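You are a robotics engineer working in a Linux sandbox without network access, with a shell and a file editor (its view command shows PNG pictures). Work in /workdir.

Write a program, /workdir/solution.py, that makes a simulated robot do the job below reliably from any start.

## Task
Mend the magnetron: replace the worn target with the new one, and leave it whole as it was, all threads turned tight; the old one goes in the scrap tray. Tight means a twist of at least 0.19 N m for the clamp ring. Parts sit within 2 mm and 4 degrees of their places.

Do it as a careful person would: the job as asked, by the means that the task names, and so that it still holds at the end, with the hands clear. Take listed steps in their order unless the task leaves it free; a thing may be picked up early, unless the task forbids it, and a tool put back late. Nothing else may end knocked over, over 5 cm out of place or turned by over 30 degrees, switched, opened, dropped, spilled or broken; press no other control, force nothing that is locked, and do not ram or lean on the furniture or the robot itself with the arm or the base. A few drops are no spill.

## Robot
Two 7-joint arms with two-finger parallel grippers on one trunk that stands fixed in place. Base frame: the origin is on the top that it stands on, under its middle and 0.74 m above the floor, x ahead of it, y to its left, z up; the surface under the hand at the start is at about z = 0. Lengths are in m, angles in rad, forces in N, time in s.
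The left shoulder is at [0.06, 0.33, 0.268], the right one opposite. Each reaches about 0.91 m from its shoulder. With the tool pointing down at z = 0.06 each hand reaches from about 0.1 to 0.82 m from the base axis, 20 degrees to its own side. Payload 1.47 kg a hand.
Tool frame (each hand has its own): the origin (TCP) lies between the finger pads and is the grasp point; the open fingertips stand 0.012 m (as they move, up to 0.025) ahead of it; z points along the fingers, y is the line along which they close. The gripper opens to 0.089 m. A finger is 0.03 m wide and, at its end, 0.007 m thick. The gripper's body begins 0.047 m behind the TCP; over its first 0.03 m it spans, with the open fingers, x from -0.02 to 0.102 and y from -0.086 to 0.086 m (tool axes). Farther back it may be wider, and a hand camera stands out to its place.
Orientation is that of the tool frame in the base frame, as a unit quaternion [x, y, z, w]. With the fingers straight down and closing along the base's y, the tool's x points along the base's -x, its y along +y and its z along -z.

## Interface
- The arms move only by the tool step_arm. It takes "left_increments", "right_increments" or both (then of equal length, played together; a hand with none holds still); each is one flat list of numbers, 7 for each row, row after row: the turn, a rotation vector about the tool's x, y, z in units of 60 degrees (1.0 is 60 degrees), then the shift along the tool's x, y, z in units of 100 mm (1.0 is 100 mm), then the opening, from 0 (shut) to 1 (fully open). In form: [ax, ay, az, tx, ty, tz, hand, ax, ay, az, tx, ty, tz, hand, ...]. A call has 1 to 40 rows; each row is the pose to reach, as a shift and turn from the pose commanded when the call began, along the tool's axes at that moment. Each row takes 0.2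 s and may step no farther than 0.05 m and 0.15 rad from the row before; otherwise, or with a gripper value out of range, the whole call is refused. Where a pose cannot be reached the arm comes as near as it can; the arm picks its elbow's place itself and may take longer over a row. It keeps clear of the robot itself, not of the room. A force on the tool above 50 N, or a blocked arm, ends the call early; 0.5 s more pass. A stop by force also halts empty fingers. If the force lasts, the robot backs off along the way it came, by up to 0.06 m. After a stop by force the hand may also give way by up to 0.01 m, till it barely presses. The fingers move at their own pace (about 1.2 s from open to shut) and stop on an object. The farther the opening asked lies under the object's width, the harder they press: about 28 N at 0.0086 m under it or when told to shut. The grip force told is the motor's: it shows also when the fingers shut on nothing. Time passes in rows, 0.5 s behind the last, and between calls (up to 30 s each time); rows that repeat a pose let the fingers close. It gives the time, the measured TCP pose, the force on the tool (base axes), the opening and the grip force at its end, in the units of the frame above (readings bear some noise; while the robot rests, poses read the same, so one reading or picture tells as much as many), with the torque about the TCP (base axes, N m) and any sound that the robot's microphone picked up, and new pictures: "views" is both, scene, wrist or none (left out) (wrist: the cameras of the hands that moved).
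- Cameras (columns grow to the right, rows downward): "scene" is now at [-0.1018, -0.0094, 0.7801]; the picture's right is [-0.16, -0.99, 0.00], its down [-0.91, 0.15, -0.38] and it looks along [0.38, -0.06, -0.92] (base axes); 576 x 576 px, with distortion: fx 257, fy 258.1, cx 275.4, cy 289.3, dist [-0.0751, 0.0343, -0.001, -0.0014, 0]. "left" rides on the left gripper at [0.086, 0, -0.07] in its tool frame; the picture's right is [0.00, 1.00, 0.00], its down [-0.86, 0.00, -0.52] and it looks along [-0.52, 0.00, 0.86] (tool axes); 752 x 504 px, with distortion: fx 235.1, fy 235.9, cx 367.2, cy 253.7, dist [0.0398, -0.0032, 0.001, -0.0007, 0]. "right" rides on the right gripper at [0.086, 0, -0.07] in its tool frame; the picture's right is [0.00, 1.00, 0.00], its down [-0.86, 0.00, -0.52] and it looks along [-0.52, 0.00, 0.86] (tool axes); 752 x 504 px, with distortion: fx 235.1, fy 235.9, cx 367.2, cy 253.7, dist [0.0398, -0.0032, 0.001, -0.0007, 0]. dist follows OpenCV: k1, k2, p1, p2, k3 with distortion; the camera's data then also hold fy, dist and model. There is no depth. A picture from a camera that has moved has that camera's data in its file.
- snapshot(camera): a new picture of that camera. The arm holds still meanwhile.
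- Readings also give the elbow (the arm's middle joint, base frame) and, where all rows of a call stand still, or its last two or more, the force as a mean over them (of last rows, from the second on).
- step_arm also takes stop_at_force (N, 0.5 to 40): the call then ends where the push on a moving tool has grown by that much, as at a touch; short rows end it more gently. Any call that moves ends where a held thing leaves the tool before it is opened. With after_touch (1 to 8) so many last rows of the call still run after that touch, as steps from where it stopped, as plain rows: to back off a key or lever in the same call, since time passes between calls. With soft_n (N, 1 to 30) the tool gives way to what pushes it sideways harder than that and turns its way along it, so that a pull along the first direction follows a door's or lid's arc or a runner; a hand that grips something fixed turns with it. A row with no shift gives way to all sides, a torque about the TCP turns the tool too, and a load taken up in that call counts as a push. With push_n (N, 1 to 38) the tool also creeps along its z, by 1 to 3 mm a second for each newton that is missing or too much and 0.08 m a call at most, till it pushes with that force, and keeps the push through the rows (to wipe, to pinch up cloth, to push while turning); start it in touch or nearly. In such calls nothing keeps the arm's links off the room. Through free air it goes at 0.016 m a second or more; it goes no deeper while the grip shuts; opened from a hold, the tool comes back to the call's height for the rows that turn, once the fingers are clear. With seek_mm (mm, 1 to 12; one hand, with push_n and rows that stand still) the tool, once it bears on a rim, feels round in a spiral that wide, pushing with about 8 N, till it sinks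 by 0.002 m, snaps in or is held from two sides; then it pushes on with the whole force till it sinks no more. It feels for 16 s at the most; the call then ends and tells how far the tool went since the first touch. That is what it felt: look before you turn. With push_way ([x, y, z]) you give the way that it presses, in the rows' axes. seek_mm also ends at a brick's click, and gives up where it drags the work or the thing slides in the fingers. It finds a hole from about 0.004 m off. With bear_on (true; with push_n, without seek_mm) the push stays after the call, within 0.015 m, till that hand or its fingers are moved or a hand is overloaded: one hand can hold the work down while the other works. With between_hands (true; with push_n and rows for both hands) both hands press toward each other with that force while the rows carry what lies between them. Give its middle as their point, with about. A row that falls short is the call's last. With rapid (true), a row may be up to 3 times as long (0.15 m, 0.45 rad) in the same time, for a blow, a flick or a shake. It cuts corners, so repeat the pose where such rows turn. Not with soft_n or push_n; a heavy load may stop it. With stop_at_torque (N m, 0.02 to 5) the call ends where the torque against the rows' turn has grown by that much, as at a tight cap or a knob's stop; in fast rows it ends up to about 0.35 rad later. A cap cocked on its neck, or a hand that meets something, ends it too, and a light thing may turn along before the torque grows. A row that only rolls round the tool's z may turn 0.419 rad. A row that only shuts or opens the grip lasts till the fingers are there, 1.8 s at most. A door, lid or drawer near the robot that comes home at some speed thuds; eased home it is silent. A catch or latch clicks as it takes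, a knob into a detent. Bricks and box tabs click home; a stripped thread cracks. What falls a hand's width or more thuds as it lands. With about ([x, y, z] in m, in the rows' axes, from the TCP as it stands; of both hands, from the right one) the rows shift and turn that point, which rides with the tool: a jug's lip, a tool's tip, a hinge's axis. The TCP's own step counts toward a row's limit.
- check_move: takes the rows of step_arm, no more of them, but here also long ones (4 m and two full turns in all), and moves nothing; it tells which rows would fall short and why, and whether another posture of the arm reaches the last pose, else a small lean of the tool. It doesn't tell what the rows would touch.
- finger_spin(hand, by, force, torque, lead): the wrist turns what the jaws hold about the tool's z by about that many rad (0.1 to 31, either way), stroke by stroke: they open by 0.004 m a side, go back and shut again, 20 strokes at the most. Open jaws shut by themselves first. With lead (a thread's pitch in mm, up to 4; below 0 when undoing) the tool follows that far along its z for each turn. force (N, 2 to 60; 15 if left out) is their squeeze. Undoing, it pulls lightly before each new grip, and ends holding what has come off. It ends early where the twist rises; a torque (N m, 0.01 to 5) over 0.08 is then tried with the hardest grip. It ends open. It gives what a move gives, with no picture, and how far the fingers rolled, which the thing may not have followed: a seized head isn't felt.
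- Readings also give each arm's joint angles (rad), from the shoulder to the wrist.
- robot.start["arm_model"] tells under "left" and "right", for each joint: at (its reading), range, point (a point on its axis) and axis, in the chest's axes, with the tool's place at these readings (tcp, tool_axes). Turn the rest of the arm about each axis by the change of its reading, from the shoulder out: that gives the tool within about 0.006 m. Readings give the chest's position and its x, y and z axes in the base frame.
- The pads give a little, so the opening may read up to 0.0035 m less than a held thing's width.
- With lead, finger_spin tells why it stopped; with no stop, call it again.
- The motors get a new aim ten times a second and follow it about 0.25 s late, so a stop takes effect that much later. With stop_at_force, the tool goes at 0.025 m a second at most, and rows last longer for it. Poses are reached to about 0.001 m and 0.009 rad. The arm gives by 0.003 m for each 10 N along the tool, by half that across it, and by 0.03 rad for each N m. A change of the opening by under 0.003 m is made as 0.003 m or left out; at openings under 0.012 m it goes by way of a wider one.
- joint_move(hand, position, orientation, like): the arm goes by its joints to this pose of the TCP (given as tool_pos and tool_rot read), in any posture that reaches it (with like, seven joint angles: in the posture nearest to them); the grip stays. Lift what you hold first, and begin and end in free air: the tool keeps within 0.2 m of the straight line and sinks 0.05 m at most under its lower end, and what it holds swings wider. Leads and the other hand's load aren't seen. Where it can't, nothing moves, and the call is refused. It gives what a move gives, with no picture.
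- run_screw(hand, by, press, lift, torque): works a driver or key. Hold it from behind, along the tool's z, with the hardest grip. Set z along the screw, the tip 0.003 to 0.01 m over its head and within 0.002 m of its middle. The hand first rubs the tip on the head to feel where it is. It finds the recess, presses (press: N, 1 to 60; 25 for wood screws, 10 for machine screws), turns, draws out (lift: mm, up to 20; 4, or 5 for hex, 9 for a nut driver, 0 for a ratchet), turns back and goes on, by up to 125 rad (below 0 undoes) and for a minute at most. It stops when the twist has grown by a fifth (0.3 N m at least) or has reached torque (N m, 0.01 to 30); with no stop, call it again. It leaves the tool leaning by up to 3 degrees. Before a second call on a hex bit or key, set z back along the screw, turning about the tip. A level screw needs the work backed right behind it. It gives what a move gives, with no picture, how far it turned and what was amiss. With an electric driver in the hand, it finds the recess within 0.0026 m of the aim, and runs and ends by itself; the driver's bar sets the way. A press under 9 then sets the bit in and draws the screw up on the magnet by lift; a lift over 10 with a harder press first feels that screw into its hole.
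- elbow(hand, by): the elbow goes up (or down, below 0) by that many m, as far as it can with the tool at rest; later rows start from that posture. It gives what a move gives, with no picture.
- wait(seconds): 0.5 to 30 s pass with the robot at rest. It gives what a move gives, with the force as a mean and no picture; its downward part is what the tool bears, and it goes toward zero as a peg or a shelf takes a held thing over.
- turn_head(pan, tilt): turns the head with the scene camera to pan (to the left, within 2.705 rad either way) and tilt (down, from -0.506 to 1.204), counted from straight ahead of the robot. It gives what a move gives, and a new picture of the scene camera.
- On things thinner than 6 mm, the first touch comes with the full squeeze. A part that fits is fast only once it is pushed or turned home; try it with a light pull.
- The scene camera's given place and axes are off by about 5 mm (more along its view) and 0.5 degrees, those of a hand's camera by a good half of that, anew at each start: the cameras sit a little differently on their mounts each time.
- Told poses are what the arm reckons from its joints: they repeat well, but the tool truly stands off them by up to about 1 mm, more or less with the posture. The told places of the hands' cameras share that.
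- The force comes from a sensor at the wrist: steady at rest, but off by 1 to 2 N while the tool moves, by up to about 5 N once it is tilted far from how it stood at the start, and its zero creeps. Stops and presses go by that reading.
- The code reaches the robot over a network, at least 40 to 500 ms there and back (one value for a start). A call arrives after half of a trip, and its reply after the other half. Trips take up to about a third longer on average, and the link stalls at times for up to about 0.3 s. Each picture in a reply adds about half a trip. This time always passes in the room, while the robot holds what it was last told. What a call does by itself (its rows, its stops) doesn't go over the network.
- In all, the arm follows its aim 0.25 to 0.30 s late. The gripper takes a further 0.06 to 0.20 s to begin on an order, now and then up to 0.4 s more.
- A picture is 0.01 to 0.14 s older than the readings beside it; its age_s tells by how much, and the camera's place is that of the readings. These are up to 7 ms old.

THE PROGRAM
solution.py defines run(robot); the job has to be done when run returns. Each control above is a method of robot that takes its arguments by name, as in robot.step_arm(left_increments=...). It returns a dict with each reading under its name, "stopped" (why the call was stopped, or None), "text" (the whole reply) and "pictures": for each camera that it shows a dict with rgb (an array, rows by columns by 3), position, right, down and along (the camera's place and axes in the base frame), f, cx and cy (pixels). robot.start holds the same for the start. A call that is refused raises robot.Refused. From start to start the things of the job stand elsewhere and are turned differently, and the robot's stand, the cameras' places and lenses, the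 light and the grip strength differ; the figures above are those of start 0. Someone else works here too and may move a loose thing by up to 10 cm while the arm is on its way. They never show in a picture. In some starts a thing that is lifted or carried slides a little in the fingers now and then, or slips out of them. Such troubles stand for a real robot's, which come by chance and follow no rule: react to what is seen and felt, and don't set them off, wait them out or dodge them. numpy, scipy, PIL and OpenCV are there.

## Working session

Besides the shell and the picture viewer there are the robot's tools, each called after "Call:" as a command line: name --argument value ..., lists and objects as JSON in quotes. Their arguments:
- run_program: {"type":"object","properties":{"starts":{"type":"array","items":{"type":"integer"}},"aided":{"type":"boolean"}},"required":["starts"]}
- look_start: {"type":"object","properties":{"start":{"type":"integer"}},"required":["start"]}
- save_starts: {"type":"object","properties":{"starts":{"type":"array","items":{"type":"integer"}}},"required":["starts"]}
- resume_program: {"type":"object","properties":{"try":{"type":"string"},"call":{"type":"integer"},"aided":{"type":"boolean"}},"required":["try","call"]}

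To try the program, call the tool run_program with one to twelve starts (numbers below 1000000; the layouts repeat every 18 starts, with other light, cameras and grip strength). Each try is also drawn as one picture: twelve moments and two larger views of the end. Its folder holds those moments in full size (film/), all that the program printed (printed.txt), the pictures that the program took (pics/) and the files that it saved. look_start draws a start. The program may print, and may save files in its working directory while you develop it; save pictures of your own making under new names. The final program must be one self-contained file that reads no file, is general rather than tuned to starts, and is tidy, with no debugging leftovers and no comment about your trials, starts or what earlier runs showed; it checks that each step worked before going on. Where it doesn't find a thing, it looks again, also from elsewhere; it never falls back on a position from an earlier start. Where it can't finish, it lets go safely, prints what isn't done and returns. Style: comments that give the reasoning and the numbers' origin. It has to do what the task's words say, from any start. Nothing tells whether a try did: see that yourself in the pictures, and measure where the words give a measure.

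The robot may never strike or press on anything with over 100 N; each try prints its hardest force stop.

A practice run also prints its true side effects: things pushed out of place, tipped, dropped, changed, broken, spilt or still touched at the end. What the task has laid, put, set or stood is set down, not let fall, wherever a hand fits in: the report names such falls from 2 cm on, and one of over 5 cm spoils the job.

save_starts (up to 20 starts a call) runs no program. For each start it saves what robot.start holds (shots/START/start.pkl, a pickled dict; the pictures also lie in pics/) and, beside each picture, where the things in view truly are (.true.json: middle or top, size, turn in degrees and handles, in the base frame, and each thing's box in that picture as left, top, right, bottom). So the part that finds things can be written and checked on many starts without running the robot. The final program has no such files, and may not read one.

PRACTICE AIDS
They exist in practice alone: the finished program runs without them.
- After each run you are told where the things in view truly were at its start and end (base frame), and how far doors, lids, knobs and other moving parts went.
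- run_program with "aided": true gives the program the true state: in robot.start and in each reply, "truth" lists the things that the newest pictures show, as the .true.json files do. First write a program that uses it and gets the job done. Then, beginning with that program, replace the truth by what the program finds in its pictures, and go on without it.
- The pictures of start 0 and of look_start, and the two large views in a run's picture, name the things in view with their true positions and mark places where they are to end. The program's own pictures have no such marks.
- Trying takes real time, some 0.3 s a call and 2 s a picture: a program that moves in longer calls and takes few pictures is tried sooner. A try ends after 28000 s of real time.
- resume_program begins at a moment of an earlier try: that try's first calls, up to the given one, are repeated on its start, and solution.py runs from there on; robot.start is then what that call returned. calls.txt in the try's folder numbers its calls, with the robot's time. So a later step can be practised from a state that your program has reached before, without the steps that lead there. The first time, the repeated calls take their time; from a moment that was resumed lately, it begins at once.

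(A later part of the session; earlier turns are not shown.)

```bash
cd /workdir && grep -nE "TROUBLE|==|FAULT|sight|plan|stopped|N\b" runs/042_start7104/log.txt | grep -v "^[0-9]*: *check" | cut -c1-175 | sed -n 1,110p
```

```text
1:== [('shield', 'mh'), ('clamp ring', 'mh'), ('worn target', 'm'), ('new target', '')]
40:axis by sight [ 150.1 -200.2    0. ]
44:      #36 t=51.4 l [ 150.1 -200.   158.8] e [0.  0.2 5.2] yaw 30 tilt [-0.1 -0.1] F [-0.1  0.2  0.8] Tz 0.0 op 0.0413 0.4 {'stop_at_force': 3} J [ 1.17  0.3   0.26  1.88 -0
65:== [('shield', 'mh'), ('clamp ring', 'mh'), ('worn target', 'm'), ('new target', '')]
74:      #62 t=104.2 l [ 320.6 -179.7   41.3] e [ 0.6  0.3 14.2] yaw -45 tilt [ 0. -0.] F [-0.1  0.1 -1.7] Tz 0.01 op 0.0573 25.9 {'stop_at_force': 3} J [ 0.84  0.6   0.29  1.
79:   sight shield 0.73 [ 319.2 -178.5   21.5] tilt 1 to -0 TRUE@0 [0.321, -0.18, 0.025] yaw -165.0 tilt 0
80:== [('shield', ''), ('clamp ring', 'mh'), ('worn target', 'm'), ('new target', '')]
95:      #79 t=133.6 l [ 149.8 -200.6  138.4] e [ 0.  -0.6 -9.1] yaw 80 tilt [-0.2  0. ] F [-0.5 -0.3  0.2] Tz 0.04 op 0.048 24.7 {'stop_at_force': 4} J [ 1.31  0.32  0.1   1.
100:      #84 t=145.6 l [ 149.7 -200.5  137.9] e [-0.1 -0.5 -9.9] yaw 80 tilt [-0.1  0.1] F [0.3 0.5 0.1] Tz 0.02 op 0.0488 25.9 {'stop_at_force': 4} J [ 1.3   0.32  0.12  1.9
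105:      #89 t=158.4 l [ 149.9 -199.8  137.3] e [  0.1   0.2 -10.8] yaw 80 tilt [ 0.1 -0.1] F [-0.8  2.1  0.2] Tz -0.02 op 0.0483 26.1 {'stop_at_force': 4} J [ 1.28  0.32  0.
110:      #94 t=170.3 l [ 149.8 -199.4  138.1] e [  0.    0.6 -10.4] yaw 80 tilt [0.  0.2] F [0.6 1.6 0.2] Tz 0.02 op 0.0488 26.8 {'stop_at_force': 4} J [ 1.26  0.32  0.15  1.
115:      #99 t=181.6 l [ 149.7 -200.2  138.5] e [ -0.1  -0.2 -10.3] yaw 80 tilt [0. 0.] F [-0.6  1.1  0.1] Tz 0.03 op 0.0488 26.9 {'stop_at_force': 4} J [ 1.25  0.32  0.17  1
120:      #104 t=193.7 l [ 149.8 -200.2  138.8] e [  0.   -0.2 -10.3] yaw 80 tilt [0.  0.2] F [-0.5  2.   0.2] Tz 0.05 op 0.0488 26.1 {'stop_at_force': 4} J [ 1.24  0.32  0.18
125:      #109 t=205.7 l [ 150.  -199.5  140.4] e [ 0.2  0.5 -9.1] yaw 80 tilt [ 0.1 -0.1] F [0.  0.7 0. ] Tz 0.04 op 0.0488 25.9 {'stop_at_force': 4} J [ 1.23  0.32  0.19  1.
130:      #114 t=217.7 l [ 150.2 -199.7  139.9] e [ 0.4  0.3 -9.9] yaw 80 tilt [-0.3  0. ] F [-0.4  1.  -0.1] Tz 0.03 op 0.0483 26.4 {'stop_at_force': 4} J [ 1.22  0.32  0.19 
135:      #119 t=229.6 l [ 149.8 -199.4  139.9] e [  0.    0.6 -10.2] yaw 80 tilt [0. 0.] F [0.3 1.8 0. ] Tz 0.0 op 0.0488 25.7 {'stop_at_force': 4} J [ 1.22  0.32  0.2   1.9 
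140:      #124 t=240.7 l [ 149.9 -199.7  141.3] e [ 0.1  0.3 -9.2] yaw 80 tilt [ 0.1 -0.1] F [-0.1  0.  -0.3] Tz 0.02 op 0.048 26.4 {'stop_at_force': 4} J [ 1.22  0.32  0.2   
148:      #131 t=254.5 l [ 170.3 -170.8  169.3] e [-169.7 -230.8   82.6] yaw 68 tilt [-0.1 -0.1] F [-0.2 -0.2  0.1] Tz -0.01 op 0.02 1.9  J [ 1.14  0.21  0.22  1.97 -0.05  0.9
149:!! TROUBLE Lost('the clamp ring slipped out of the fingers') TRUE@0 [0.15, -0.2, 0.124] yaw -77.0 tilt 0
155:== [('shield', ''), ('clamp ring', 'l'), ('worn target', 'm'), ('new target', '')]
170:   sight clamp ring 0.38 [ 72.7 797.7  22.3] tilt 101 to 0 TRUE@0 [0.15, -0.2, 0.124] yaw -77.0 tilt 0
171:== [('shield', ''), ('clamp ring', 'a'), ('worn target', 'm'), ('new target', '')]
178:   plan left cost 2.2 [ 90.7 798.8  33.2] [  0.  30. -60.] width 0.0478 True
182:   sight clamp ring 0.30 [  0.8 801.5  -7.2] tilt 14 to -2 TRUE@0 [0.15, -0.2, 0.124] yaw -77.0 tilt 0
183:!! TROUBLE Lost('the clamp ring is not where it was') TRUE@0 [0.15, -0.2, 0.124] yaw -77.0 tilt 0
189:== [('shield', ''), ('clamp ring', 'la'), ('worn target', 'm'), ('new target', '')]
204:   sight clamp ring 0.05 [ 230.4 -299.3  133.8] tilt 89 to -149 TRUE@0 [0.15, -0.2, 0.124] yaw -77.0 tilt 0
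214:   sight clamp ring 0.36 [ 72.7 800.8  26.9] tilt 100 to -25 TRUE@0 [0.15, -0.2, 0.124] yaw -77.0 tilt 0
215:== [('shield', ''), ('clamp ring', 'a'), ('worn target', 'm'), ('new target', '')]
222:   plan left cost 2.1 [ 87.5 792.   33.2] [-25.  30. -60.] width 0.0478 True
226:   sight clamp ring 0.27 [ 31.8 821.7  10.4] tilt 166 to 55 TRUE@0 [0.15, -0.2, 0.124] yaw -77.0 tilt 0
227:!! TROUBLE Lost('the clamp ring is not where it was') TRUE@0 [0.15, -0.2, 0.124] yaw -77.0 tilt 0
233:== [('shield', ''), ('clamp ring', 'la'), ('worn target', 'm'), ('new target', '')]
248:   sight clamp ring 0.04 [ 232.4 -298.5  133.8] tilt 90 to -150 TRUE@0 [0.15, -0.2, 0.124] yaw -77.0 tilt 0
258:   sight clamp ring 0.38 [ 72.4 795.6  15.7] tilt 92 to 162 TRUE@0 [0.15, -0.2, 0.124] yaw -77.0 tilt 0
260:== [('shield', ''), ('clamp ring', 'a'), ('worn target', 'm'), ('new target', '')]
267:   plan left cost 3.8 [ 74.8 799.7  52.7] [72.  0.  0.] width 0.018 True
271:   sight clamp ring 0.41 [ 73.2 796.2  21.4] tilt 91 to -15 TRUE@0 [0.15, -0.2, 0.124] yaw -77.0 tilt 0
274:   sight clamp ring 0.33 [ 67.9 788.7  20.2] tilt 89 to -1 TRUE@0 [0.15, -0.2, 0.124] yaw -77.0 tilt 0
280:      #236 t=461.3 l [ 70.7 779.9  59.2] e [-329.3  479.9  -53.5] yaw 71 tilt [-0.7  0.2] F [-1.  -1.   1.9] Tz 0.09 op 0.016 26.8  J [-1.25  0.22 -0.28  2.32  0.09  0.61 
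281:!! TROUBLE Trouble("the left arm didn't get to its place") 
282:      #237 t=462.9 l [ 71.1 779.9 115.6] e [  0.4   0.  -13.6] yaw 71 tilt [-0.   0.3] F [0.2 0.2 0. ] Tz 0.0 op 0.0 20.2  J [-1.24  0.1  -0.31  2.28  0.04  0.76 -0.34] E 
283:!! TROUBLE Lost('the clamp ring slipped out of the fingers') TRUE@0 [0.15, -0.2, 0.124] yaw -77.0 tilt 0
284:      #238 t=463.9 l [ 71.1 779.9 115.6] e [0. 0. 0.] yaw 71 tilt [-0.   0.3] F [0.  0.1 0. ] Tz 0.0 op 0.012 0.0  J [-1.24  0.1  -0.31  2.28  0.04  0.76 -0.34] E [ 70. 40
285:      #239 t=465.7 l [ 71.5 779.6 185.4] e [ 0.4 -0.3 -0.2] yaw 71 tilt [-0.   0.3] F [-0.1  0.4  0. ] Tz 0.0 op 0.012 0.0  J [-1.23 -0.02 -0.32  2.19 -0.01  0.96 -0.3 ] E
287:      #241 t=469.6 l [360.  329.2 419.7] e [ 0.1 -0.8 -0.3] yaw -0 tilt [-0.3  0.2] F [ 0.2  0.3 -0.3] Tz 0.01 op 0.012 0.0  J [-0.65 -0.61  0.4   1.97  0.22  1.74 -0.28] 
288:      #242 t=471.1 l [366.4 330.  438.2] e [0. 0. 0.] yaw -0 tilt [ 0.2 -0. ] F [-0.2  0.3  0.1] Tz 0.01 op 0.012 0.1 {'swing': [0.003, -0.501, -0.002, 1.901, -0.002, 1.73
289:== [('shield', ''), ('clamp ring', 'la'), ('worn target', 'm'), ('new target', '')]
291:      #244 t=472.2 l [359.8 330.3 419.6] e [-0.1  0.3 -0.4] yaw -0 tilt [ 0.2 -0. ] F [0.2 0.3 0.4] Tz 0.01 op 0.012 0.1  J [ 0.   -0.55 -0.    1.99  0.    1.7  -0.  ] E [
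292:      #245 t=473.1 l [366.6 330.2 438.1] e [0. 0. 0.] yaw -0 tilt [ 0.1 -0. ] F [-0.1  0.   0.5] Tz 0.01 op 0.012 0.0 {'swing': [0.002, -0.501, -0.002, 1.901, 0.0, 1.738, 
293:      #246 t=475.9 l [235.4 672.1 384.4] e [0. 0. 0.] yaw 63 tilt [0.1 0.2] F [0.2 0.4 0.2] Tz 0.01 op 0.012 0.1 {'swing': [-1.126, -0.302, 0.023, 1.901, 0.007, 1.538, -0.
294:      #247 t=477.9 l [-247.4  768.5  330.6] e [0. 0. 0.] yaw 125 tilt [0.1 0.1] F [-0.1  0.4  0. ] Tz 0.01 op 0.012 0.1 {'swing': [-2.126, 0.201, -0.065, 1.499, 0.014, 1.4
297:      #249 t=482.5 l [233.4 674.  384.5] e [0. 0. 0.] yaw 63 tilt [ 0.2 -0.1] F [-0.1  0.4  0.2] Tz 0.01 op 0.012 0.0 {'swing': [-1.138, -0.297, 0.024, 1.897, 0.012, 1.541
298:      #250 t=485.3 l [366.1 330.5 438.7] e [0. 0. 0.] yaw -0 tilt [ 0.1 -0. ] F [-0.2  0.3  0. ] Tz 0.01 op 0.012 0.0 {'swing': [0.0, -0.501, -0.002, 1.899, 0.0, 1.74, -0.
299:      #251 t=488.1 l [199.9 602.8 438.2] e [0. 0. 0.] yaw 63 tilt [ 0.2 -0.1] F [0.1 0.3 0.4] Tz 0.0 op 0.012 0.1 {'swing': [-1.094, -0.497, -0.003, 1.899, 0.002, 1.74, -0
300:      #252 t=489.3 l [200.4 602.6 437.9] e [ 0.5 -0.2 -0.3] yaw 63 tilt [ 0.2 -0.1] F [0.1 0.3 0.3] Tz 0.01 op 0.0824 0.1  J [-1.09 -0.5  -0.    1.9   0.    1.74  0.  ] E 
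302:      #254 t=491.9 l [ 70.9 779.9 200.2] e [-0.2 -0.1  0.2] yaw 60 tilt [ 0.2 -0.3] F [-0.1  0.5  0.7] Tz 0.0 op 0.0888 0.1  J [-1.17 -0.03 -0.38  2.16 -0.01  1.02 -0.49] 
303:      #255 t=492.7 l [ 71.6 779.2 200.3] e [ 0.5 -0.8  0.3] yaw 60 tilt [ 0.1 -0.2] F [-0.1  0.2  0.3] Tz 0.01 op 0.0888 0.1 {'views': 'wrist'} J [-1.17 -0.04 -0.38  2.16 
306:      #257 t=498.1 l [359.4 330.7 418.9] e [-0.5  0.7 -1.1] yaw -0 tilt [ 0.1 -0.1] F [0.1 0.1 0.3] Tz 0.01 op 0.0888 0.0  J [-0.67 -0.62  0.4   1.98  0.24  1.74 -0.29] E 
307:      #258 t=500.5 l [365.9 330.  438.2] e [0. 0. 0.] yaw -0 tilt [ 0.5 -0.2] F [-0.1  0.3  0.2] Tz 0.01 op 0.0888 0.1 {'swing': [-0.002, -0.506, 0.0, 1.906, 0.003, 1.735,
308:      #259 t=502.0 l [325.3 482.1 438.4] e [0. 0. 0.] yaw 30 tilt [0.1 0. ] F [0.2 0.3 0.2] Tz 0.0 op 0.0888 0.1 {'swing': [-0.522, -0.503, 0.0, 1.901, 0.0, 1.74, 0.002]} 
309:      #260 t=503.0 l [325.6 481.8 438.3] e [ 0.3 -0.3 -0.1] yaw 30 tilt [-0.   0.1] F [0.1 0.3 0.2] Tz 0.0 op 0.0888 0.1  J [-0.52 -0.5   0.    1.9  -0.    1.74  0.  ] E [
311:      #262 t=505.2 l [269.6 449.9 199.4] e [-0.4 -0.1 -0.6] yaw 30 tilt [-0.   0.1] F [0.1 0.4 0.2] Tz 0.01 op 0.0888 0.1  J [-0.5  -0.83 -0.01  2.79 -0.01  1.18  0.01] E 
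312:      #263 t=506.0 l [269.7 450.  199.9] e [-0.3  0.  -0.1] yaw 30 tilt [-0.   0.1] F [0.1 0.3 0.2] Tz 0.0 op 0.0888 0.0 {'views': 'wrist'} J [-0.5  -0.83 -0.01  2.79 -0.0
315:      #265 t=509.3 l [360.3 329.5 420.1] e [ 0.4 -0.5  0.1] yaw 0 tilt [0.1 0.2] F [-0.1  0.5  0. ] Tz 0.01 op 0.0888 0.0  J [-0.26 -0.55  0.17  1.98  0.09  1.7  -0.1 ] E 
316:      #266 t=510.4 l [366.5 330.4 438.1] e [0. 0. 0.] yaw 0 tilt [0.1 0.2] F [0.2 0.2 0. ] Tz 0.01 op 0.0888 0.0 {'swing': [-0.002, -0.499, 0.002, 1.899, -0.002, 1.74, 0.0
317:      #267 t=511.9 l [292.  130.5 438.1] e [0. 0. 0.] yaw -41 tilt [0.4 0.4] F [0.1 0.3 0.3] Tz 0.0 op 0.0888 0.1 {'swing': [0.698, -0.501, 0.012, 1.901, -0.002, 1.74, 0.0
318:      #268 t=513.0 l [291.7 130.2 437.9] e [-0.3 -0.3 -0.2] yaw -41 tilt [-0.  -0.1] F [0.1 0.1 0.1] Tz 0.01 op 0.0888 0.0  J [ 0.7  -0.5   0.01  1.9   0.    1.74 -0.  ] E
320:      #270 t=514.8 l [269.7 150.2 200.5] e [-0.3  0.2  0.5] yaw -30 tilt [-0.2  0.1] F [0.2 0.4 0.5] Tz 0.02 op 0.0888 0.0  J [ 0.66 -0.67  0.05  2.7   0.03  1.11  0.16] E
321:      #271 t=515.6 l [269.7 150.2 200.7] e [-0.3  0.2  0.7] yaw -30 tilt [-0.2  0.1] F [-0.1  0.2  0.3] Tz 0.02 op 0.0888 0.0 {'views': 'wrist'} J [ 0.66 -0.67  0.05  2.7 
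324:      #273 t=518.6 l [359.6 330.3 419.9] e [-0.3  0.3 -0.1] yaw -0 tilt [-0.1 -0.2] F [0.  0.3 0. ] Tz 0.01 op 0.0888 0.1  J [ 0.37 -0.56 -0.24  1.98 -0.12  1.71  0.15] E 
325:      #274 t=519.8 l [365.5 330.1 438. ] e [0. 0. 0.] yaw -0 tilt [0.  0.1] F [0.1 0.1 0. ] Tz 0.01 op 0.0888 0.1 {'swing': [0.002, -0.501, 0.0, 1.901, -0.002, 1.742, 0.0]
326:      #275 t=522.0 l [182.4  48.7 438.4] e [0. 0. 0.] yaw -66 tilt [-0.1 -0.1] F [0.1 0.4 0.2] Tz 0.01 op 0.0888 0.0 {'swing': [1.121, -0.499, 0.024, 1.899, 0.014, 1.74, -
327:      #276 t=523.0 l [182.9  48.9 438.3] e [ 0.5  0.2 -0.1] yaw -66 tilt [-0.1 -0.1] F [-0.1  0.6  0.1] Tz 0.01 op 0.0888 0.1  J [ 1.12 -0.5   0.02  1.9   0.01  1.74 -0.02
329:      #278 t=525.8 l [ 270.4 -150.1  199.8] e [ 0.4 -0.1 -0.2] yaw -30 tilt [-0.2 -0.2] F [0.  0.3 0.2] Tz 0.01 op 0.0888 0.0  J [ 1.03  0.21  0.14  1.87 -0.03  1.07  0.65
330:      #279 t=526.6 l [ 270.2 -149.9  200.2] e [0.2 0.1 0.2] yaw -30 tilt [-0.3 -0.2] F [-0.1  0.3  0.2] Tz 0.01 op 0.0888 0.0 {'views': 'wrist'} J [ 1.03  0.2   0.14  1.87
333:      #281 t=531.3 l [359.5 329.9 421.3] e [-0.4 -0.1  1.3] yaw -0 tilt [ 0.1 -0.2] F [0.  0.6 0.5] Tz 0.01 op 0.0888 0.1  J [ 0.67 -0.62 -0.41  1.97 -0.23  1.74  0.29] E 
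334:      #282 t=532.8 l [366.3 329.8 437.9] e [0. 0. 0.] yaw 0 tilt [ 0.1 -0.1] F [-0.1  0.1  0.2] Tz 0.01 op 0.0888 0.1 {'swing': [0.0, -0.501, 0.0, 1.902, 0.002, 1.74, 0.00
335:      #283 t=535.2 l [139.6  34.1 438.5] e [0. 0. 0.] yaw -75 tilt [-0.1 -0.1] F [0.2 0.4 0.3] Tz 0.01 op 0.0888 0.1 {'swing': [1.262, -0.499, 0.028, 1.899, 0.016, 1.742, 
336:      #284 t=536.2 l [139.5  34.  438.4] e [-0.1 -0.1 -0.1] yaw -75 tilt [-0.1 -0.1] F [0.2 0.4 0.4] Tz 0.02 op 0.0888 0.2  J [ 1.26 -0.5   0.03  1.9   0.02  1.74 -0.02] E
340:      #288 t=541.0 l [ 269.8 -449.8  200.9] e [-0.2  0.2  0.9] yaw -60 tilt [ 14.  -23.7] F [-0.1 -0.1  0.1] Tz 0.03 op 0.0888 0.1  J [ 1.38  1.   -0.09  0.78 -0.09  0.88 
341:      #289 t=542.5 l [ 269.9 -449.4  199.7] e [-0.1  0.6 -0.3] yaw -60 tilt [ 13.9 -23.6] F [-0.2  0.   0.2] Tz 0.02 op 0.0888 0.0 {'views': 'wrist'} J [ 1.38  1.   -0.09 
344:      #291 t=549.0 l [359.9 329.4 419.1] e [ 0.  -0.6 -0.9] yaw -0 tilt [-0.1  0.1] F [0.2 0.3 0.2] Tz 0.01 op 0.0888 0.0  J [ 1.03 -0.74 -0.58  1.96 -0.39  1.81  0.48] E 
345:      #292 t=551.7 l [366.4 329.8 438.3] e [0. 0. 0.] yaw 0 tilt [-0.   0.2] F [-0.1  0.2  0.2] Tz 0.01 op 0.0888 0.2 {'swing': [0.002, -0.499, 0.0, 1.899, -0.003, 1.742, 
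346:      #293 t=553.9 l [198.5 603.6 438.6] e [0. 0. 0.] yaw 63 tilt [0.3 0. ] F [0.  0.1 0.2] Tz 0.01 op 0.0888 0.1 {'swing': [-1.101, -0.499, -0.003, 1.899, 0.003, 1.74, -0
347:      #294 t=554.9 l [198.  603.4 438.4] e [-0.5 -0.2 -0.2] yaw 63 tilt [0.3 0. ] F [0.1 0.1 0.2] Tz 0.01 op 0.0888 0.0  J [-1.1  -0.5  -0.    1.9   0.    1.74 -0.  ] E [ 
349:      #296 t=558.0 l [ 64.  825.1 104. ] e [-0.5 -0.2  0.1] yaw 60 tilt [ 0.1 -0.1] F [-0.3 -0.4 -0.3] Tz 0.01 op 0.0888 0.0  J [-1.22  0.26 -0.36  2.11  0.13  0.79 -0.61]
350:      #297 t=558.8 l [ 64.3 824.9 104.1] e [-0.2 -0.4  0.2] yaw 60 tilt [0. 0.] F [-0.3  0.2  0. ] Tz 0.0 op 0.0888 0.0 {'views': 'wrist'} J [-1.22  0.26 -0.36  2.11  0.13
351:   sight clamp ring 0.45 [ 66.3 795.5   9.5] tilt 107 to -2 TRUE@0 [0.15, -0.2, 0.124] yaw -77.0 tilt 0
353:== [('shield', ''), ('clamp ring', 'a'), ('worn target', 'm'), ('new target', '')]
355:      #299 t=566.4 l [359.7 329.5 419.6] e [-0.2 -0.5 -0.4] yaw 0 tilt [-0.   0.1] F [-0.2  0.   0. ] Tz 0.01 op 0.0888 0.2  J [-0.69 -0.62  0.42  1.98  0.24  1.74 -0.29] 
356:      #300 t=568.0 l [366.2 330.6 438.2] e [0. 0. 0.] yaw -0 tilt [0.2 0.2] F [0.  0.2 0. ] Tz 0.02 op 0.0888 0.0 {'swing': [-0.007, -0.503, 0.005, 1.902, -0.002, 1.738, -
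357:      #301 t=570.8 l [199.2 603.4 438.5] e [0. 0. 0.] yaw 63 tilt [ 0.2 -0. ] F [ 0.3  0.  -0.1] Tz 0.01 op 0.0888 0.0 {'swing': [-1.103, -0.497, 0.002, 1.897, 0.003, 1.74
358:      #302 t=571.7 l [199.3 603.4 438.4] e [ 0.1  0.  -0.1] yaw 63 tilt [ 0.2 -0. ] F [ 0.4 -0.1  0.1] Tz 0.01 op 0.0659 0.1  J [-1.1  -0.5   0.    1.9   0.    1.74 -0.  ]
360:   plan left cost 5.0 [ 87.7 804.8  33.2] [ -2.  30. -60.] width 0.0478 True
362:      #305 t=575.7 l [ 88.  805.3  93.9] e [0.3 0.5 0.7] yaw -2 tilt [-28.6   0.7] F [0.  0.2 0. ] Tz 0.03 op 0.0659 0.1  J [-1.07  0.32 -0.26  2.1  -0.54  0.94 -0.98] E [
363:      #306 t=576.5 l [ 88.  805.2  93.7] e [0.3 0.4 0.5] yaw -2 tilt [-28.6   0.9] F [0.1 0.1 0.3] Tz 0.02 op 0.0659 0.0 {'views': 'wrist'} J [-1.07  0.31 -0.26  2.1  -0.5
364:   sight clamp ring 0.31 [  2.6 799.8  -2.2] tilt 13 to 3 TRUE@0 [0.15, -0.2, 0.124] yaw -77.0 tilt 0
365:!! TROUBLE Trouble('the clamp ring has been moved') 
366:      #307 t=581.0 l [ 87.9 805.   93.7] e [0.2 0.2 0.5] yaw -2 tilt [-28.5   1.2] F [ 0.2  0.1 -0.1] Tz 0.03 op 0.0781 0.1  J [-1.07  0.31 -0.26  2.11 -0.55  0.93 -0.98] 
367:      #308 t=582.8 l [ 87.5 804.5 163.3] e [-0.2 -0.3  0.1] yaw -2 tilt [-28.5   1.2] F [ 0.1  0.  -0.1] Tz 0.01 op 0.0781 0.2  J [-1.05  0.18 -0.26  2.06 -0.52  1.09 -1.0
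369:      #310 t=586.6 l [359.6 328.8 419.1] e [-0.3 -1.2 -0.9] yaw -0 tilt [-0.1  0. ] F [ 0.   0.  -0.5] Tz 0.01 op 0.0781 0.1  J [-0.69 -0.62  0.42  1.98  0.25  1.74 -0.3 ]
370:      #311 t=588.2 l [366.1 330.5 438.6] e [0. 0. 0.] yaw -0 tilt [ 0. -0.] F [-0.1  0.3  0.1] Tz 0.01 op 0.0781 0.0 {'swing': [0.002, -0.499, -0.002, 1.897, -0.002, 1.742
371:== [('shield', ''), ('clamp ring', 'a'), ('worn target', 'm'), ('new target', '')]
372:      #312 t=591.4 l [199.5 603.2 438.8] e [0. 0. 0.] yaw 63 tilt [0.2 0.1] F [-0.1  0.  -0.2] Tz 0.01 op 0.0781 0.0 {'swing': [-1.094, -0.499, -0.003, 1.899, 0.0, 1.74, 0
373:      #313 t=592.4 l [199.5 603.2 438.8] e [0. 0. 0.] yaw 63 tilt [0.2 0.1] F [-0.2 -0.3  0. ] Tz 0.01 op 0.0659 0.1  J [-1.09 -0.5  -0.    1.9   0.    1.74  0.  ] E [ 17.
375:   plan left cost 2.8 [ 30.3 799.8  25.9] [75.  0.  0.] width 0.0478 True
377:      #316 t=595.5 l [ 30.2 800.6  85.7] e [-0.1  0.8 -0.2] yaw 75 tilt [ 0.2 -0.1] F [0.  0.2 0.1] Tz 0.0 op 0.0659 0.1  J [-1.3   0.23 -0.34  2.22  0.12  0.71 -0.42] E [
378:      #317 t=596.4 l [ 30.4 799.7  85.7] e [ 0.1 -0.1 -0.2] yaw 75 tilt [0.1 0.1] F [0.1 0.1 0.1] Tz 0.01 op 0.0659 0.1 {'views': 'wrist'} J [-1.3   0.23 -0.34  2.22  0.12
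379:   sight clamp ring 0.07 [ 54.4 811.4  41.1] tilt 56 to -87 TRUE@0 [0.15, -0.2, 0.124] yaw -77.0 tilt 0
```

```bash
cd /workdir && grep -nE "TROUBLE|==|FAULT|sight|plan|tray" runs/042_start7108/log.txt | cut -c1-175 | sed -n 1,120p
```

```text
1:== [('shield', 'mh'), ('clamp ring', 'mh'), ('worn target', 'm'), ('new target', '')]
15:tray 0.9950248599052429 [0.19 0.14 0.  ] 0.0 None
40:axis by sight [149.8 -99.9   0. ]
65:== [('shield', 'mh'), ('clamp ring', 'mh'), ('worn target', 'm'), ('new target', '')]
79:   sight shield 0.66 [359.1  99.7  21.5] tilt 1 to 125 TRUE@0 [0.361, 0.1, 0.025] yaw -135.0 tilt 0
80:== [('shield', ''), ('clamp ring', 'mh'), ('worn target', 'm'), ('new target', '')]
156:   sight clamp ring 0.69 [321.4 -20.5   9.3] tilt 0 to 113 TRUE@0 [0.32, -0.02, 0.009] yaw 171.0 tilt 0
157:== [('shield', ''), ('clamp ring', ''), ('worn target', 'm'), ('new target', '')]
164:   plan left cost 1.5 [ 149.9 -100.   145.4] [-45.   0.   0.] width 0.0374 True
173:FAULT worn target at [163.7 -16.9 147.6]
175:!! TROUBLE Lost('the worn target slipped out of the fingers') TRUE@0 [0.163, 0.058, 0.005] yaw -68.0 tilt 0
181:== [('shield', ''), ('clamp ring', ''), ('worn target', 'l'), ('new target', '')]
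196:   sight worn target 0.89 [165.8  57.3   6. ] tilt 5 to 136 TRUE@0 [0.163, 0.058, 0.005] yaw -68.0 tilt 0
197:== [('shield', ''), ('clamp ring', ''), ('worn target', 'a'), ('new target', '')]
204:   plan left cost 2.7 [165.8  50.3  27.4] [-90.   0.   0.] width 0.0374 True
208:   sight worn target 0.85 [163.5  54.4   5.1] tilt 6 to -84 TRUE@0 [0.163, 0.058, 0.005] yaw -68.0 tilt 0
211:   sight worn target 0.72 [163.7  56.3   4.8] tilt 3 to -79 TRUE@0 [0.163, 0.058, 0.005] yaw -68.0 tilt 0
223:   sight worn target 0.84 [319.6 200.1   3.5] tilt 4 to -33 TRUE@0 [0.319, 0.201, 0.005] yaw -8.0 tilt 0
224:== [('shield', ''), ('clamp ring', ''), ('worn target', ''), ('new target', '')]
231:   plan left cost 0.0 [320.7 199.5  28.6] [-15.   0.   0.] width 0.0374 True
235:   sight worn target 0.86 [320.  200.8   3. ] tilt 5 to -15 TRUE@0 [0.319, 0.201, 0.005] yaw -8.0 tilt 0
238:   sight worn target 0.81 [320.5 200.3   4.6] tilt 2 to -23 TRUE@0 [0.319, 0.201, 0.005] yaw -8.0 tilt 0
246:tray 0.9085606336593628 [0.194 0.152 0.   ] 0.0 TRUE@0 [0.192, 0.152, 0.011] yaw -93.0 tilt 0
256:   sight worn target 0.84 [190.2 139.8   8.4] tilt 4 to -177 TRUE@0 [0.189, 0.14, 0.009] yaw 7.0 tilt 0
258:tray 0.8972727060317993 [0.194 0.152 0.   ] 0.0 TRUE@0 [0.192, 0.151, 0.011] yaw -93.0 tilt 0
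259:== [('shield', ''), ('clamp ring', ''), ('worn target', 'h'), ('new target', '')]
266:   plan left cost 0.0 [ 242.6 -340.2   46. ] [-45.   0.   0.] width 0.0374 True
270:   sight new target 0.95 [ 243.  -346.7   22. ] tilt 1 to -58 TRUE@0 [0.242, -0.345, 0.023] yaw -112.0 tilt 0
273:   sight new target 0.83 [ 242.5 -346.4   22.9] tilt 2 to 152 TRUE@0 [0.242, -0.345, 0.023] yaw -112.0 tilt 0
305:== [('shield', ''), ('clamp ring', ''), ('worn target', 'h'), ('new target', 'mh')]
312:   plan left cost 0.0 [320.9 -20.3  26.1] [-30.   0.   0.] width 0.0478 True
316:   sight clamp ring 0.72 [321.5 -20.4   9.6] tilt 0 to -180 TRUE@0 [0.32, -0.02, 0.009] yaw 171.0 tilt 0
319:   sight clamp ring 0.75 [321.1 -20.2   9.6] tilt 1 to 169 TRUE@0 [0.32, -0.02, 0.009] yaw 171.0 tilt 0
409:== [('shield', ''), ('clamp ring', 'mh'), ('worn target', 'h'), ('new target', 'mh')]
416:   plan left cost 0.0 [360.8  99.3  41.5] [-15.   0.   0.] width 0.058 True
420:   sight shield 0.66 [359.1 100.   21.2] tilt 0 to 115 TRUE@0 [0.361, 0.1, 0.025] yaw -135.0 tilt 0
423:   sight shield 0.75 [360.8  99.7  23.1] tilt 2 to 162 TRUE@0 [0.361, 0.1, 0.025] yaw -135.0 tilt 0
429:FAULT shield at [169.8 -81.3 188.8]
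431:!! TROUBLE Lost('the shield slipped out of the fingers') TRUE@0 [0.182, 0.211, 0.038] yaw -68.0 tilt 78
437:== [('shield', 'l'), ('clamp ring', 'mh'), ('worn target', 'h'), ('new target', 'mh')]
452:   sight shield 0.42 [ 83.6 -49.   30.5] tilt 83 to 154 TRUE@0 [0.171, 0.214, 0.033] yaw -72.0 tilt 90
474:   sight shield 0.40 [-80.6 369.4  52.9] tilt 143 to 129 TRUE@0 [0.171, 0.214, 0.033] yaw -72.0 tilt 90
495:   sight shield 0.41 [117.6 346.8  40.5] tilt 60 to -158 TRUE@0 [0.171, 0.214, 0.033] yaw -72.0 tilt 90
505:   sight shield 0.45 [116.3 309.8  39.6] tilt 59 to 155 TRUE@0 [0.171, 0.214, 0.033] yaw -72.0 tilt 90
524:   sight shield 0.28 [200.8 -64.5  39. ] tilt 74 to -173 TRUE@0 [0.171, 0.214, 0.033] yaw -72.0 tilt 90
534:   sight shield 0.35 [ 168.4 -235.5   47.2] tilt 129 to -92 TRUE@0 [0.171, 0.214, 0.033] yaw -72.0 tilt 90
557:   sight shield 0.31 [  11.9 -182.4   54.1] tilt 134 to -0 TRUE@0 [0.171, 0.214, 0.033] yaw -72.0 tilt 90
573:   sight shield 0.11 [163.3 362.6  47. ] tilt 89 to -138 TRUE@0 [0.171, 0.214, 0.033] yaw -72.0 tilt 90
594:   sight shield 0.43 [114.6 312.4  38. ] tilt 60 to 159 TRUE@0 [0.171, 0.214, 0.033] yaw -72.0 tilt 90
608:   sight shield 0.28 [105.6  -1.   87.1] tilt 130 to 2 TRUE@0 [0.171, 0.214, 0.033] yaw -72.0 tilt 90
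618:!! TROUBLE Trouble('the shield is nowhere in sight') 
624:== [('shield', 'la'), ('clamp ring', 'mh'), ('worn target', 'h'), ('new target', 'mh')]
664:   sight shield 0.19 [25.6 10.1 80.5] tilt 84 to 90 TRUE@0 [0.171, 0.214, 0.033] yaw -72.0 tilt 90
689:   sight shield 0.11 [154.2 379.1  48.5] tilt 118 to 22 TRUE@0 [0.171, 0.214, 0.033] yaw -72.0 tilt 90
699:   sight shield 0.42 [113.9 312.4  37.6] tilt 60 to 158 TRUE@0 [0.171, 0.214, 0.033] yaw -72.0 tilt 90
718:   sight shield 0.37 [131.4 325.8  52.6] tilt 60 to 172 TRUE@0 [0.171, 0.214, 0.033] yaw -72.0 tilt 90
728:   sight shield 0.61 [170.5 215.1  29.8] tilt 90 to -163 TRUE@0 [0.171, 0.214, 0.033] yaw -72.0 tilt 90
729:== [('shield', 'a'), ('clamp ring', 'mh'), ('worn target', 'h'), ('new target', 'mh')]
742:   plan right cost 5.9 [169.9 215.4  60.8] [107.   0.   0.] width 0.05 False
747:   plan right cost 6.0 [164.1 213.6  37.2] [197.  30. -60.] width 0.058 False
758:   plan left cost 6.1 [170.8 212.7  60.4] [-73.  14.  14.] width 0.05 True
762:   sight shield 0.59 [171.5 212.5  32.2] tilt 89 to -162 TRUE@0 [0.171, 0.214, 0.033] yaw -72.0 tilt 90
765:   sight shield 0.61 [171.3 214.2  31.6] tilt 90 to -163 TRUE@0 [0.171, 0.214, 0.033] yaw -72.0 tilt 90
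778:   sight shield 0.84 [359.5 160.1  26.2] tilt 90 to -90 TRUE@0 [0.359, 0.16, 0.029] yaw 0.0 tilt 90
779:== [('shield', 'a'), ('clamp ring', 'mh'), ('worn target', 'h'), ('new target', 'mh')]
786:   plan left cost 1.6 [361.4 154.   37.2] [-90.  30. -60.] width 0.058 True
790:   sight shield 0.71 [359.2 160.   27.8] tilt 90 to -90 TRUE@0 [0.359, 0.16, 0.029] yaw 0.0 tilt 90
793:   sight shield 0.72 [358.9 160.2  28.5] tilt 90 to -90 TRUE@0 [0.359, 0.16, 0.029] yaw 0.0 tilt 90
805:   sight shield 0.86 [361.8 159.3  21.8] tilt 1 to 171 TRUE@0 [0.36, 0.159, 0.025] yaw 121.0 tilt 0
806:== [('shield', ''), ('clamp ring', 'mh'), ('worn target', 'h'), ('new target', 'mh')]
813:   plan left cost 0.0 [361.3 159.4  41.8] [-15.   0.   0.] width 0.058 True
817:   sight shield 0.66 [359.4 159.1  21.3] tilt 1 to 133 TRUE@0 [0.36, 0.159, 0.025] yaw 121.0 tilt 0
820:   sight shield 0.67 [360.7 158.8  23.2] tilt 1 to -8 TRUE@0 [0.36, 0.159, 0.025] yaw 121.0 tilt 0
826:FAULT shield at [167.5 -78.5 188.7]
828:!! TROUBLE Lost('the shield slipped out of the fingers') TRUE@0 [0.243, 0.133, 0.027] yaw -177.0 tilt 175
834:== [('shield', 'l'), ('clamp ring', 'mh'), ('worn target', 'h'), ('new target', 'mh')]
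849:   sight shield 0.61 [247.7 133.1  26.7] tilt 179 to 17 TRUE@-18 [0.243, 0.133, 0.027] yaw -177.0 tilt 175
850:== [('shield', 'a'), ('clamp ring', 'mh'), ('worn target', 'h'), ('new target', 'mh')]
857:   plan left cost 3.1 [251.9 133.6  38.5] [  0.  30. -60.] width 0.058 True
861:   sight shield 0.58 [246.3 134.   21.9] tilt 177 to -18 TRUE@-27 [0.243, 0.133, 0.027] yaw -177.0 tilt 175
864:   sight shield 0.61 [246.2 134.2  22.5] tilt 178 to -4 TRUE@-29 [0.243, 0.133, 0.027] yaw -177.0 tilt 175
876:   sight shield 0.65 [363.3 138.8  28.4] tilt 88 to -60 TRUE@0 [0.359, 0.138, 0.029] yaw 30.0 tilt 90
877:== [('shield', 'a'), ('clamp ring', 'mh'), ('worn target', 'h'), ('new target', 'mh')]
884:   plan left cost 0.6 [366.3 133.7  37.2] [-60.  30. -60.] width 0.058 True
888:   sight shield 0.72 [359.2 138.   28.1] tilt 90 to -60 TRUE@0 [0.359, 0.138, 0.029] yaw 30.0 tilt 90
891:   sight shield 0.82 [358.7 138.2  28.1] tilt 90 to -60 TRUE@0 [0.359, 0.138, 0.029] yaw 30.0 tilt 90
903:   sight shield 0.86 [361.3 140.   22.3] tilt 1 to -176 TRUE@0 [0.36, 0.14, 0.025] yaw 36.0 tilt 0
904:== [('shield', ''), ('clamp ring', 'mh'), ('worn target', 'h'), ('new target', 'mh')]
911:   plan left cost 0.0 [360.9 140.   41.8] [-45.   0.   0.] width 0.058 True
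915:   sight shield 0.71 [359.  140.6  21.3] tilt 0 to 100 TRUE@0 [0.36, 0.14, 0.025] yaw 36.0 tilt 0
918:   sight shield 0.69 [358.9 140.3  22.2] tilt 1 to 106 TRUE@0 [0.36, 0.14, 0.025] yaw 36.0 tilt 0
```

```bash
cd /workdir && sed -n '140,171p;189,214p' runs/042_start7104/log.txt | cut -c1-330 | grep -v swing | sed 's/J \[.*E \[[^]]*\]//'; sed -n 275,281p runs/042_start7104/log.txt | sed 's/J \[.*E \[[^]]*\]//' | cut -c1-420; ls runs/042_start7104/pics | grep png | head -30 | tr '\n' ' '
```

```text
      #124 t=240.7 l [ 149.9 -199.7  141.3] e [ 0.1  0.3 -9.2] yaw 80 tilt [ 0.1 -0.1] F [-0.1  0.  -0.3] Tz 0.02 op 0.048 26.4 {'stop_at_force': 4}  HELD clamp ring [-0.3  0.1 17.3] tilt 0 stopped in row 3 (left hand): the force on the tool changed by as much as wa
      #125 t=242.1 l [ 149.8 -199.6  141.2] e [ 0.   0.4 -1.5] yaw 80 tilt [ 0.1 -0.1] F [0.1 0.  0. ] Tz 0.01 op 0.0595 0.1  
      #126 t=245.5 l [ 150.1 -200.1  140.2] e [ 0.3 -0.1 -1. ] yaw -20 tilt [ 0.1 -0.2] F [-0.1  0.1  0.2] Tz 0.01 op 0.0595 0.1  
      #127 t=247.2 l [ 149.9 -200.1  140. ] e [ 0.1 -0.1 -1.2] yaw -20 tilt [-0.1 -0.1] F [-0.4  0.6  0.2] Tz 0.01 op 0.0488 26.3  
      #128 t=250.6 l [ 149.9 -200.1  142.1] e [ 0.1 -0.1 -0.7] yaw 80 tilt [0.1 0.1] F [ 0.2 -0.4 -0.3] Tz 0.01 op 0.0488 26.6   HELD clamp ring [ 0.1  0.1 16.1] tilt 0
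      #129 t=253.0 l [ 149.4 -199.5  150.3] e [-0.4  0.5 -0.5] yaw 80 tilt [0.1 0.1] F [ 0.2 -0.1 -0.7] Tz -0.01 op 0.0488 27.1 {'stop_at_force': 4}  HELD clamp ring [-0.4  0.7 16.3] tilt 0
ring free after 2.7777777777777777
      check 8 [ 0.34   0.06   0.017 -0.524  0.   ] every row is in reach
      #131 t=254.5 l [ 170.3 -170.8  169.3] e [-169.7 -230.8   82.6] yaw 68 tilt [-0.1 -0.1] F [-0.2 -0.2  0.1] Tz -0.01 op 0.02 1.9   HELD clamp ring [-34.6  -7.7  45.4] tilt 0 stopped in row 5 (left hand): the held thing left the tool; the commanded pose is now th
!! TROUBLE Lost('the clamp ring slipped out of the fingers') TRUE@0 [0.15, -0.2, 0.124] yaw -77.0 tilt 0
      #132 t=255.5 l [ 170.5 -170.6  169.3] e [0.2 0.2 0. ] yaw 68 tilt [0. 0.] F [ 0.  -0.2  0.2] Tz 0.0 op 0.0317 0.1  
      #133 t=256.5 l [ 170.5 -170.8  189.8] e [ 0.2  0.  -0.2] yaw 68 tilt [-0.  -0.2] F [-0.2  0.2 -0.4] Tz 0.0 op 0.0317 0.1  
      check 4 [0.36 0.33 0.42 0.   0.  ] every row is in reach
      #135 t=260.9 l [359.6 330.6 420.6] e [-0.3  0.6  0.6] yaw 0 tilt [-0.1  0.1] F [ 0.  -0.1 -0.1] Tz 0.0 op 0.0317 0.1  
== [('shield', ''), ('clamp ring', 'l'), ('worn target', 'm'), ('new target', '')]
      check 2 [0.36 0.33 0.42 0.   0.  ] every row is in reach
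      #138 t=263.9 l [359.9 330.6 419.6] e [ 0.   0.6 -0.4] yaw 0 tilt [0. 0.] F [0.  0.  0.1] Tz 0.01 op 0.0317 0.1  
      #142 turn_head {'pan': 0.0, 'tilt': 1.2}
   guesses [([163.2, -208.9, 120.2], 0.83, 1), ([158.5, -204.4, 134.0], 0.82, 1), ([76.5, 803.1, 23.9], 0.43, 0), ([76.5, 804.7, 23.9], 0.41, 0), ([212.1, -253.4, 23.9], 0.38, 0), ([209.8, -253.7, 23.9], 0.37, 0)] TRUE@0 [0.15, -0.2, 0.124] yaw -77.0 tilt 0
      #146 t=281.2 l [198.6 602.7 438.1] e [ 0.4 -0.2 -0.2] yaw 63 tilt [ 0.2 -0. ] F [ 0.2 -0.1  0.3] Tz -0.01 op 0.0888 0.1  
      check 2 [0.076 0.803 0.104 1.047 0.   ] every row is in reach
      #148 t=284.3 l [ 75.8 803.6 103.8] e [-0.7  0.5 -0.1] yaw 60 tilt [-0.1 -0.2] F [-0.1  0.4  0.1] Tz 0.01 op 0.0888 0.0  
      #149 t=285.1 l [ 76.4 803.  104. ] e [-0.1 -0.1  0.1] yaw 60 tilt [-0.  -0.2] F [-0.1  0.2  0.1] Tz 0.01 op 0.0888 0.1 {'views': 'wrist'} 
   sight clamp ring 0.38 [ 72.7 797.7  22.3] tilt 101 to 0 TRUE@0 [0.15, -0.2, 0.124] yaw -77.0 tilt 0
== [('shield', ''), ('clamp ring', 'a'), ('worn target', 'm'), ('new target', '')]
== [('shield', ''), ('clamp ring', 'la'), ('worn target', 'm'), ('new target', '')]
      check 2 [0.36 0.33 0.42 0.   0.  ] every row is in reach
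      #165 t=314.4 l [359.7 331.  419.6] e [-0.2  1.  -0.4] yaw 0 tilt [-0.1 -0.1] F [0.3 0.1 0.4] Tz 0.02 op 0.0776 0.2  
      #169 turn_head {'pan': 0.0, 'tilt': 1.2}
   guesses [([76.5, 803.1, 23.9], 0.42, 0), ([76.5, 804.7, 23.9], 0.4, 0), ([209.8, -253.7, 23.9], 0.37, 0), ([212.1, -253.4, 23.9], 0.37, 0)] TRUE@0 [0.15, -0.2, 0.124] yaw -77.0 tilt 0
      #173 t=330.4 l [136.   33.6 438.1] e [ 0.4  0.2 -0.1] yaw -75 tilt [-0.   0.2] F [0.  0.  0.1] Tz 0.0 op 0.0888 0.1  
      check 3 [ 0.21  -0.254  0.104 -1.047  0.   ] every row is in reach
      #175 t=333.7 l [ 210.7 -254.2  104.2] e [ 0.9 -0.5  0.3] yaw -60 tilt [-0.1 -0.2] F [-0.2 -0.1  0.7] Tz 0.0 op 0.0888 0.0  
      #176 t=334.5 l [ 210.4 -253.1  103.7] e [ 0.6  0.6 -0.2] yaw -60 tilt [-0.1 -0.2] F [-0.1  0.2  0.3] Tz 0.01 op 0.0888 0.0 {'views': 'wrist'} 
   sight clamp ring 0.05 [ 230.4 -299.3  133.8] tilt 89 to -149 TRUE@0 [0.15, -0.2, 0.124] yaw -77.0 tilt 0
   guesses [([76.5, 803.1, 23.9], 0.42, 0), ([76.5, 804.7, 23.9], 0.4, 0)] TRUE@0 [0.15, -0.2, 0.124] yaw -77.0 tilt 0
      check 3 [0.36 0.33 0.42 0.   0.  ] every row is in reach
      #178 t=347.9 l [359.6 330.7 421. ] e [-0.3  0.7  1. ] yaw 0 tilt [0.2 0.1] F [-0.1 -0.5 -0.2] Tz 0.0 op 0.0888 0.1  
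      #181 t=352.6 l [198.6 604.6 438.2] e [-0.2  0.9 -0.2] yaw 63 tilt [ 0.1 -0.1] F [-0.1  0.2 -0.2] Tz 0.0 op 0.0888 0.1  
      check 2 [0.076 0.803 0.104 1.047 0.   ] every row is in reach
      #183 t=355.8 l [ 76.6 803.3 103.6] e [ 0.1  0.2 -0.3] yaw 60 tilt [-0.2 -0.4] F [0.1 0.1 0.2] Tz 0.0 op 0.0888 0.0  
      #184 t=356.6 l [ 76.4 803.3 103.6] e [-0.1  0.2 -0.3] yaw 60 tilt [-0.2 -0.3] F [-0.1  0.2  0. ] Tz 0.0 op 0.0888 0.0 {'views': 'wrist'} 
   sight clamp ring 0.36 [ 72.7 800.8  26.9] tilt 100 to -25 TRUE@0 [0.15, -0.2, 0.124] yaw -77.0 tilt 0
      #231 t=454.5 l [ 68.8 790.6  80.2] e [ 0.  -0.2 -0.1] yaw 71 tilt [0.3 0.1] F [0.1 0.3 0.1] Tz 0.01 op 0.0365 0.0 {'stop_at_force': 6} 
      #232 t=456.5 l [ 69.1 790.7  52. ] e [ 0.3 -0.1 -0.7] yaw 71 tilt [ 0.3 -0.1] F [0.1 0.3 0.5] Tz 0.01 op 0.0365 0.1 {'stop_at_force': 5} 
      #233 t=458.3 l [ 72.  789.6  52.3] e [ 3.2 -1.2 -0.4] yaw 72 tilt [ 0.1 -0.2] F [ 4.8 -2.5  2.2] Tz 0.22 op 0.0192 26.9  
      #234 t=460.1 l [ 72.2 789.5  52.4] e [  3.4  -1.3 -16.3] yaw 72 tilt [-0.1 -0.3] F [  6.1  16.9 -33.9] Tz 0.44 op 0.0189 27.9   HELD clamp ring [-917.6  379.5  -66.1] tilt 0
      check 5 [0.4   0.3   0.043 0.    0.   ] every row is in reach
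      #236 t=461.3 l [ 70.7 779.9  59.2] e [-329.3  479.9  -53.5] yaw 71 tilt [-0.7  0.2] F [-1.  -1.   1.9] Tz 0.09 op 0.016 26.8   HELD clamp ring [-903.8  386.1  -69.1] tilt 0 stops so far: 1, the hardest at 58 N stopped in row 3 (left hand): the force on the tool passed its limit at 58 N (the readings are from after the stop); the commanded pose is now the measured one
!! TROUBLE Trouble("the left arm didn't get to its place") 
000_left.png 000_right.png 000_scene.png 005_left.png 010_right.png 014_scene.png 035_left.png 038_left.png 064_left.png 081_left.png 092_left.png 172_scene.png 179_left.png 189_left.png 201_scene.png 208_left.png 217_left.png 227_left.png 239_scene.png 246_left.png 255_left.png 265_left.png 267_left.png 286_scene.png 293_left.png 302_left.png 310_left.png 318_left.png 329_left.png 337_left.png 
```

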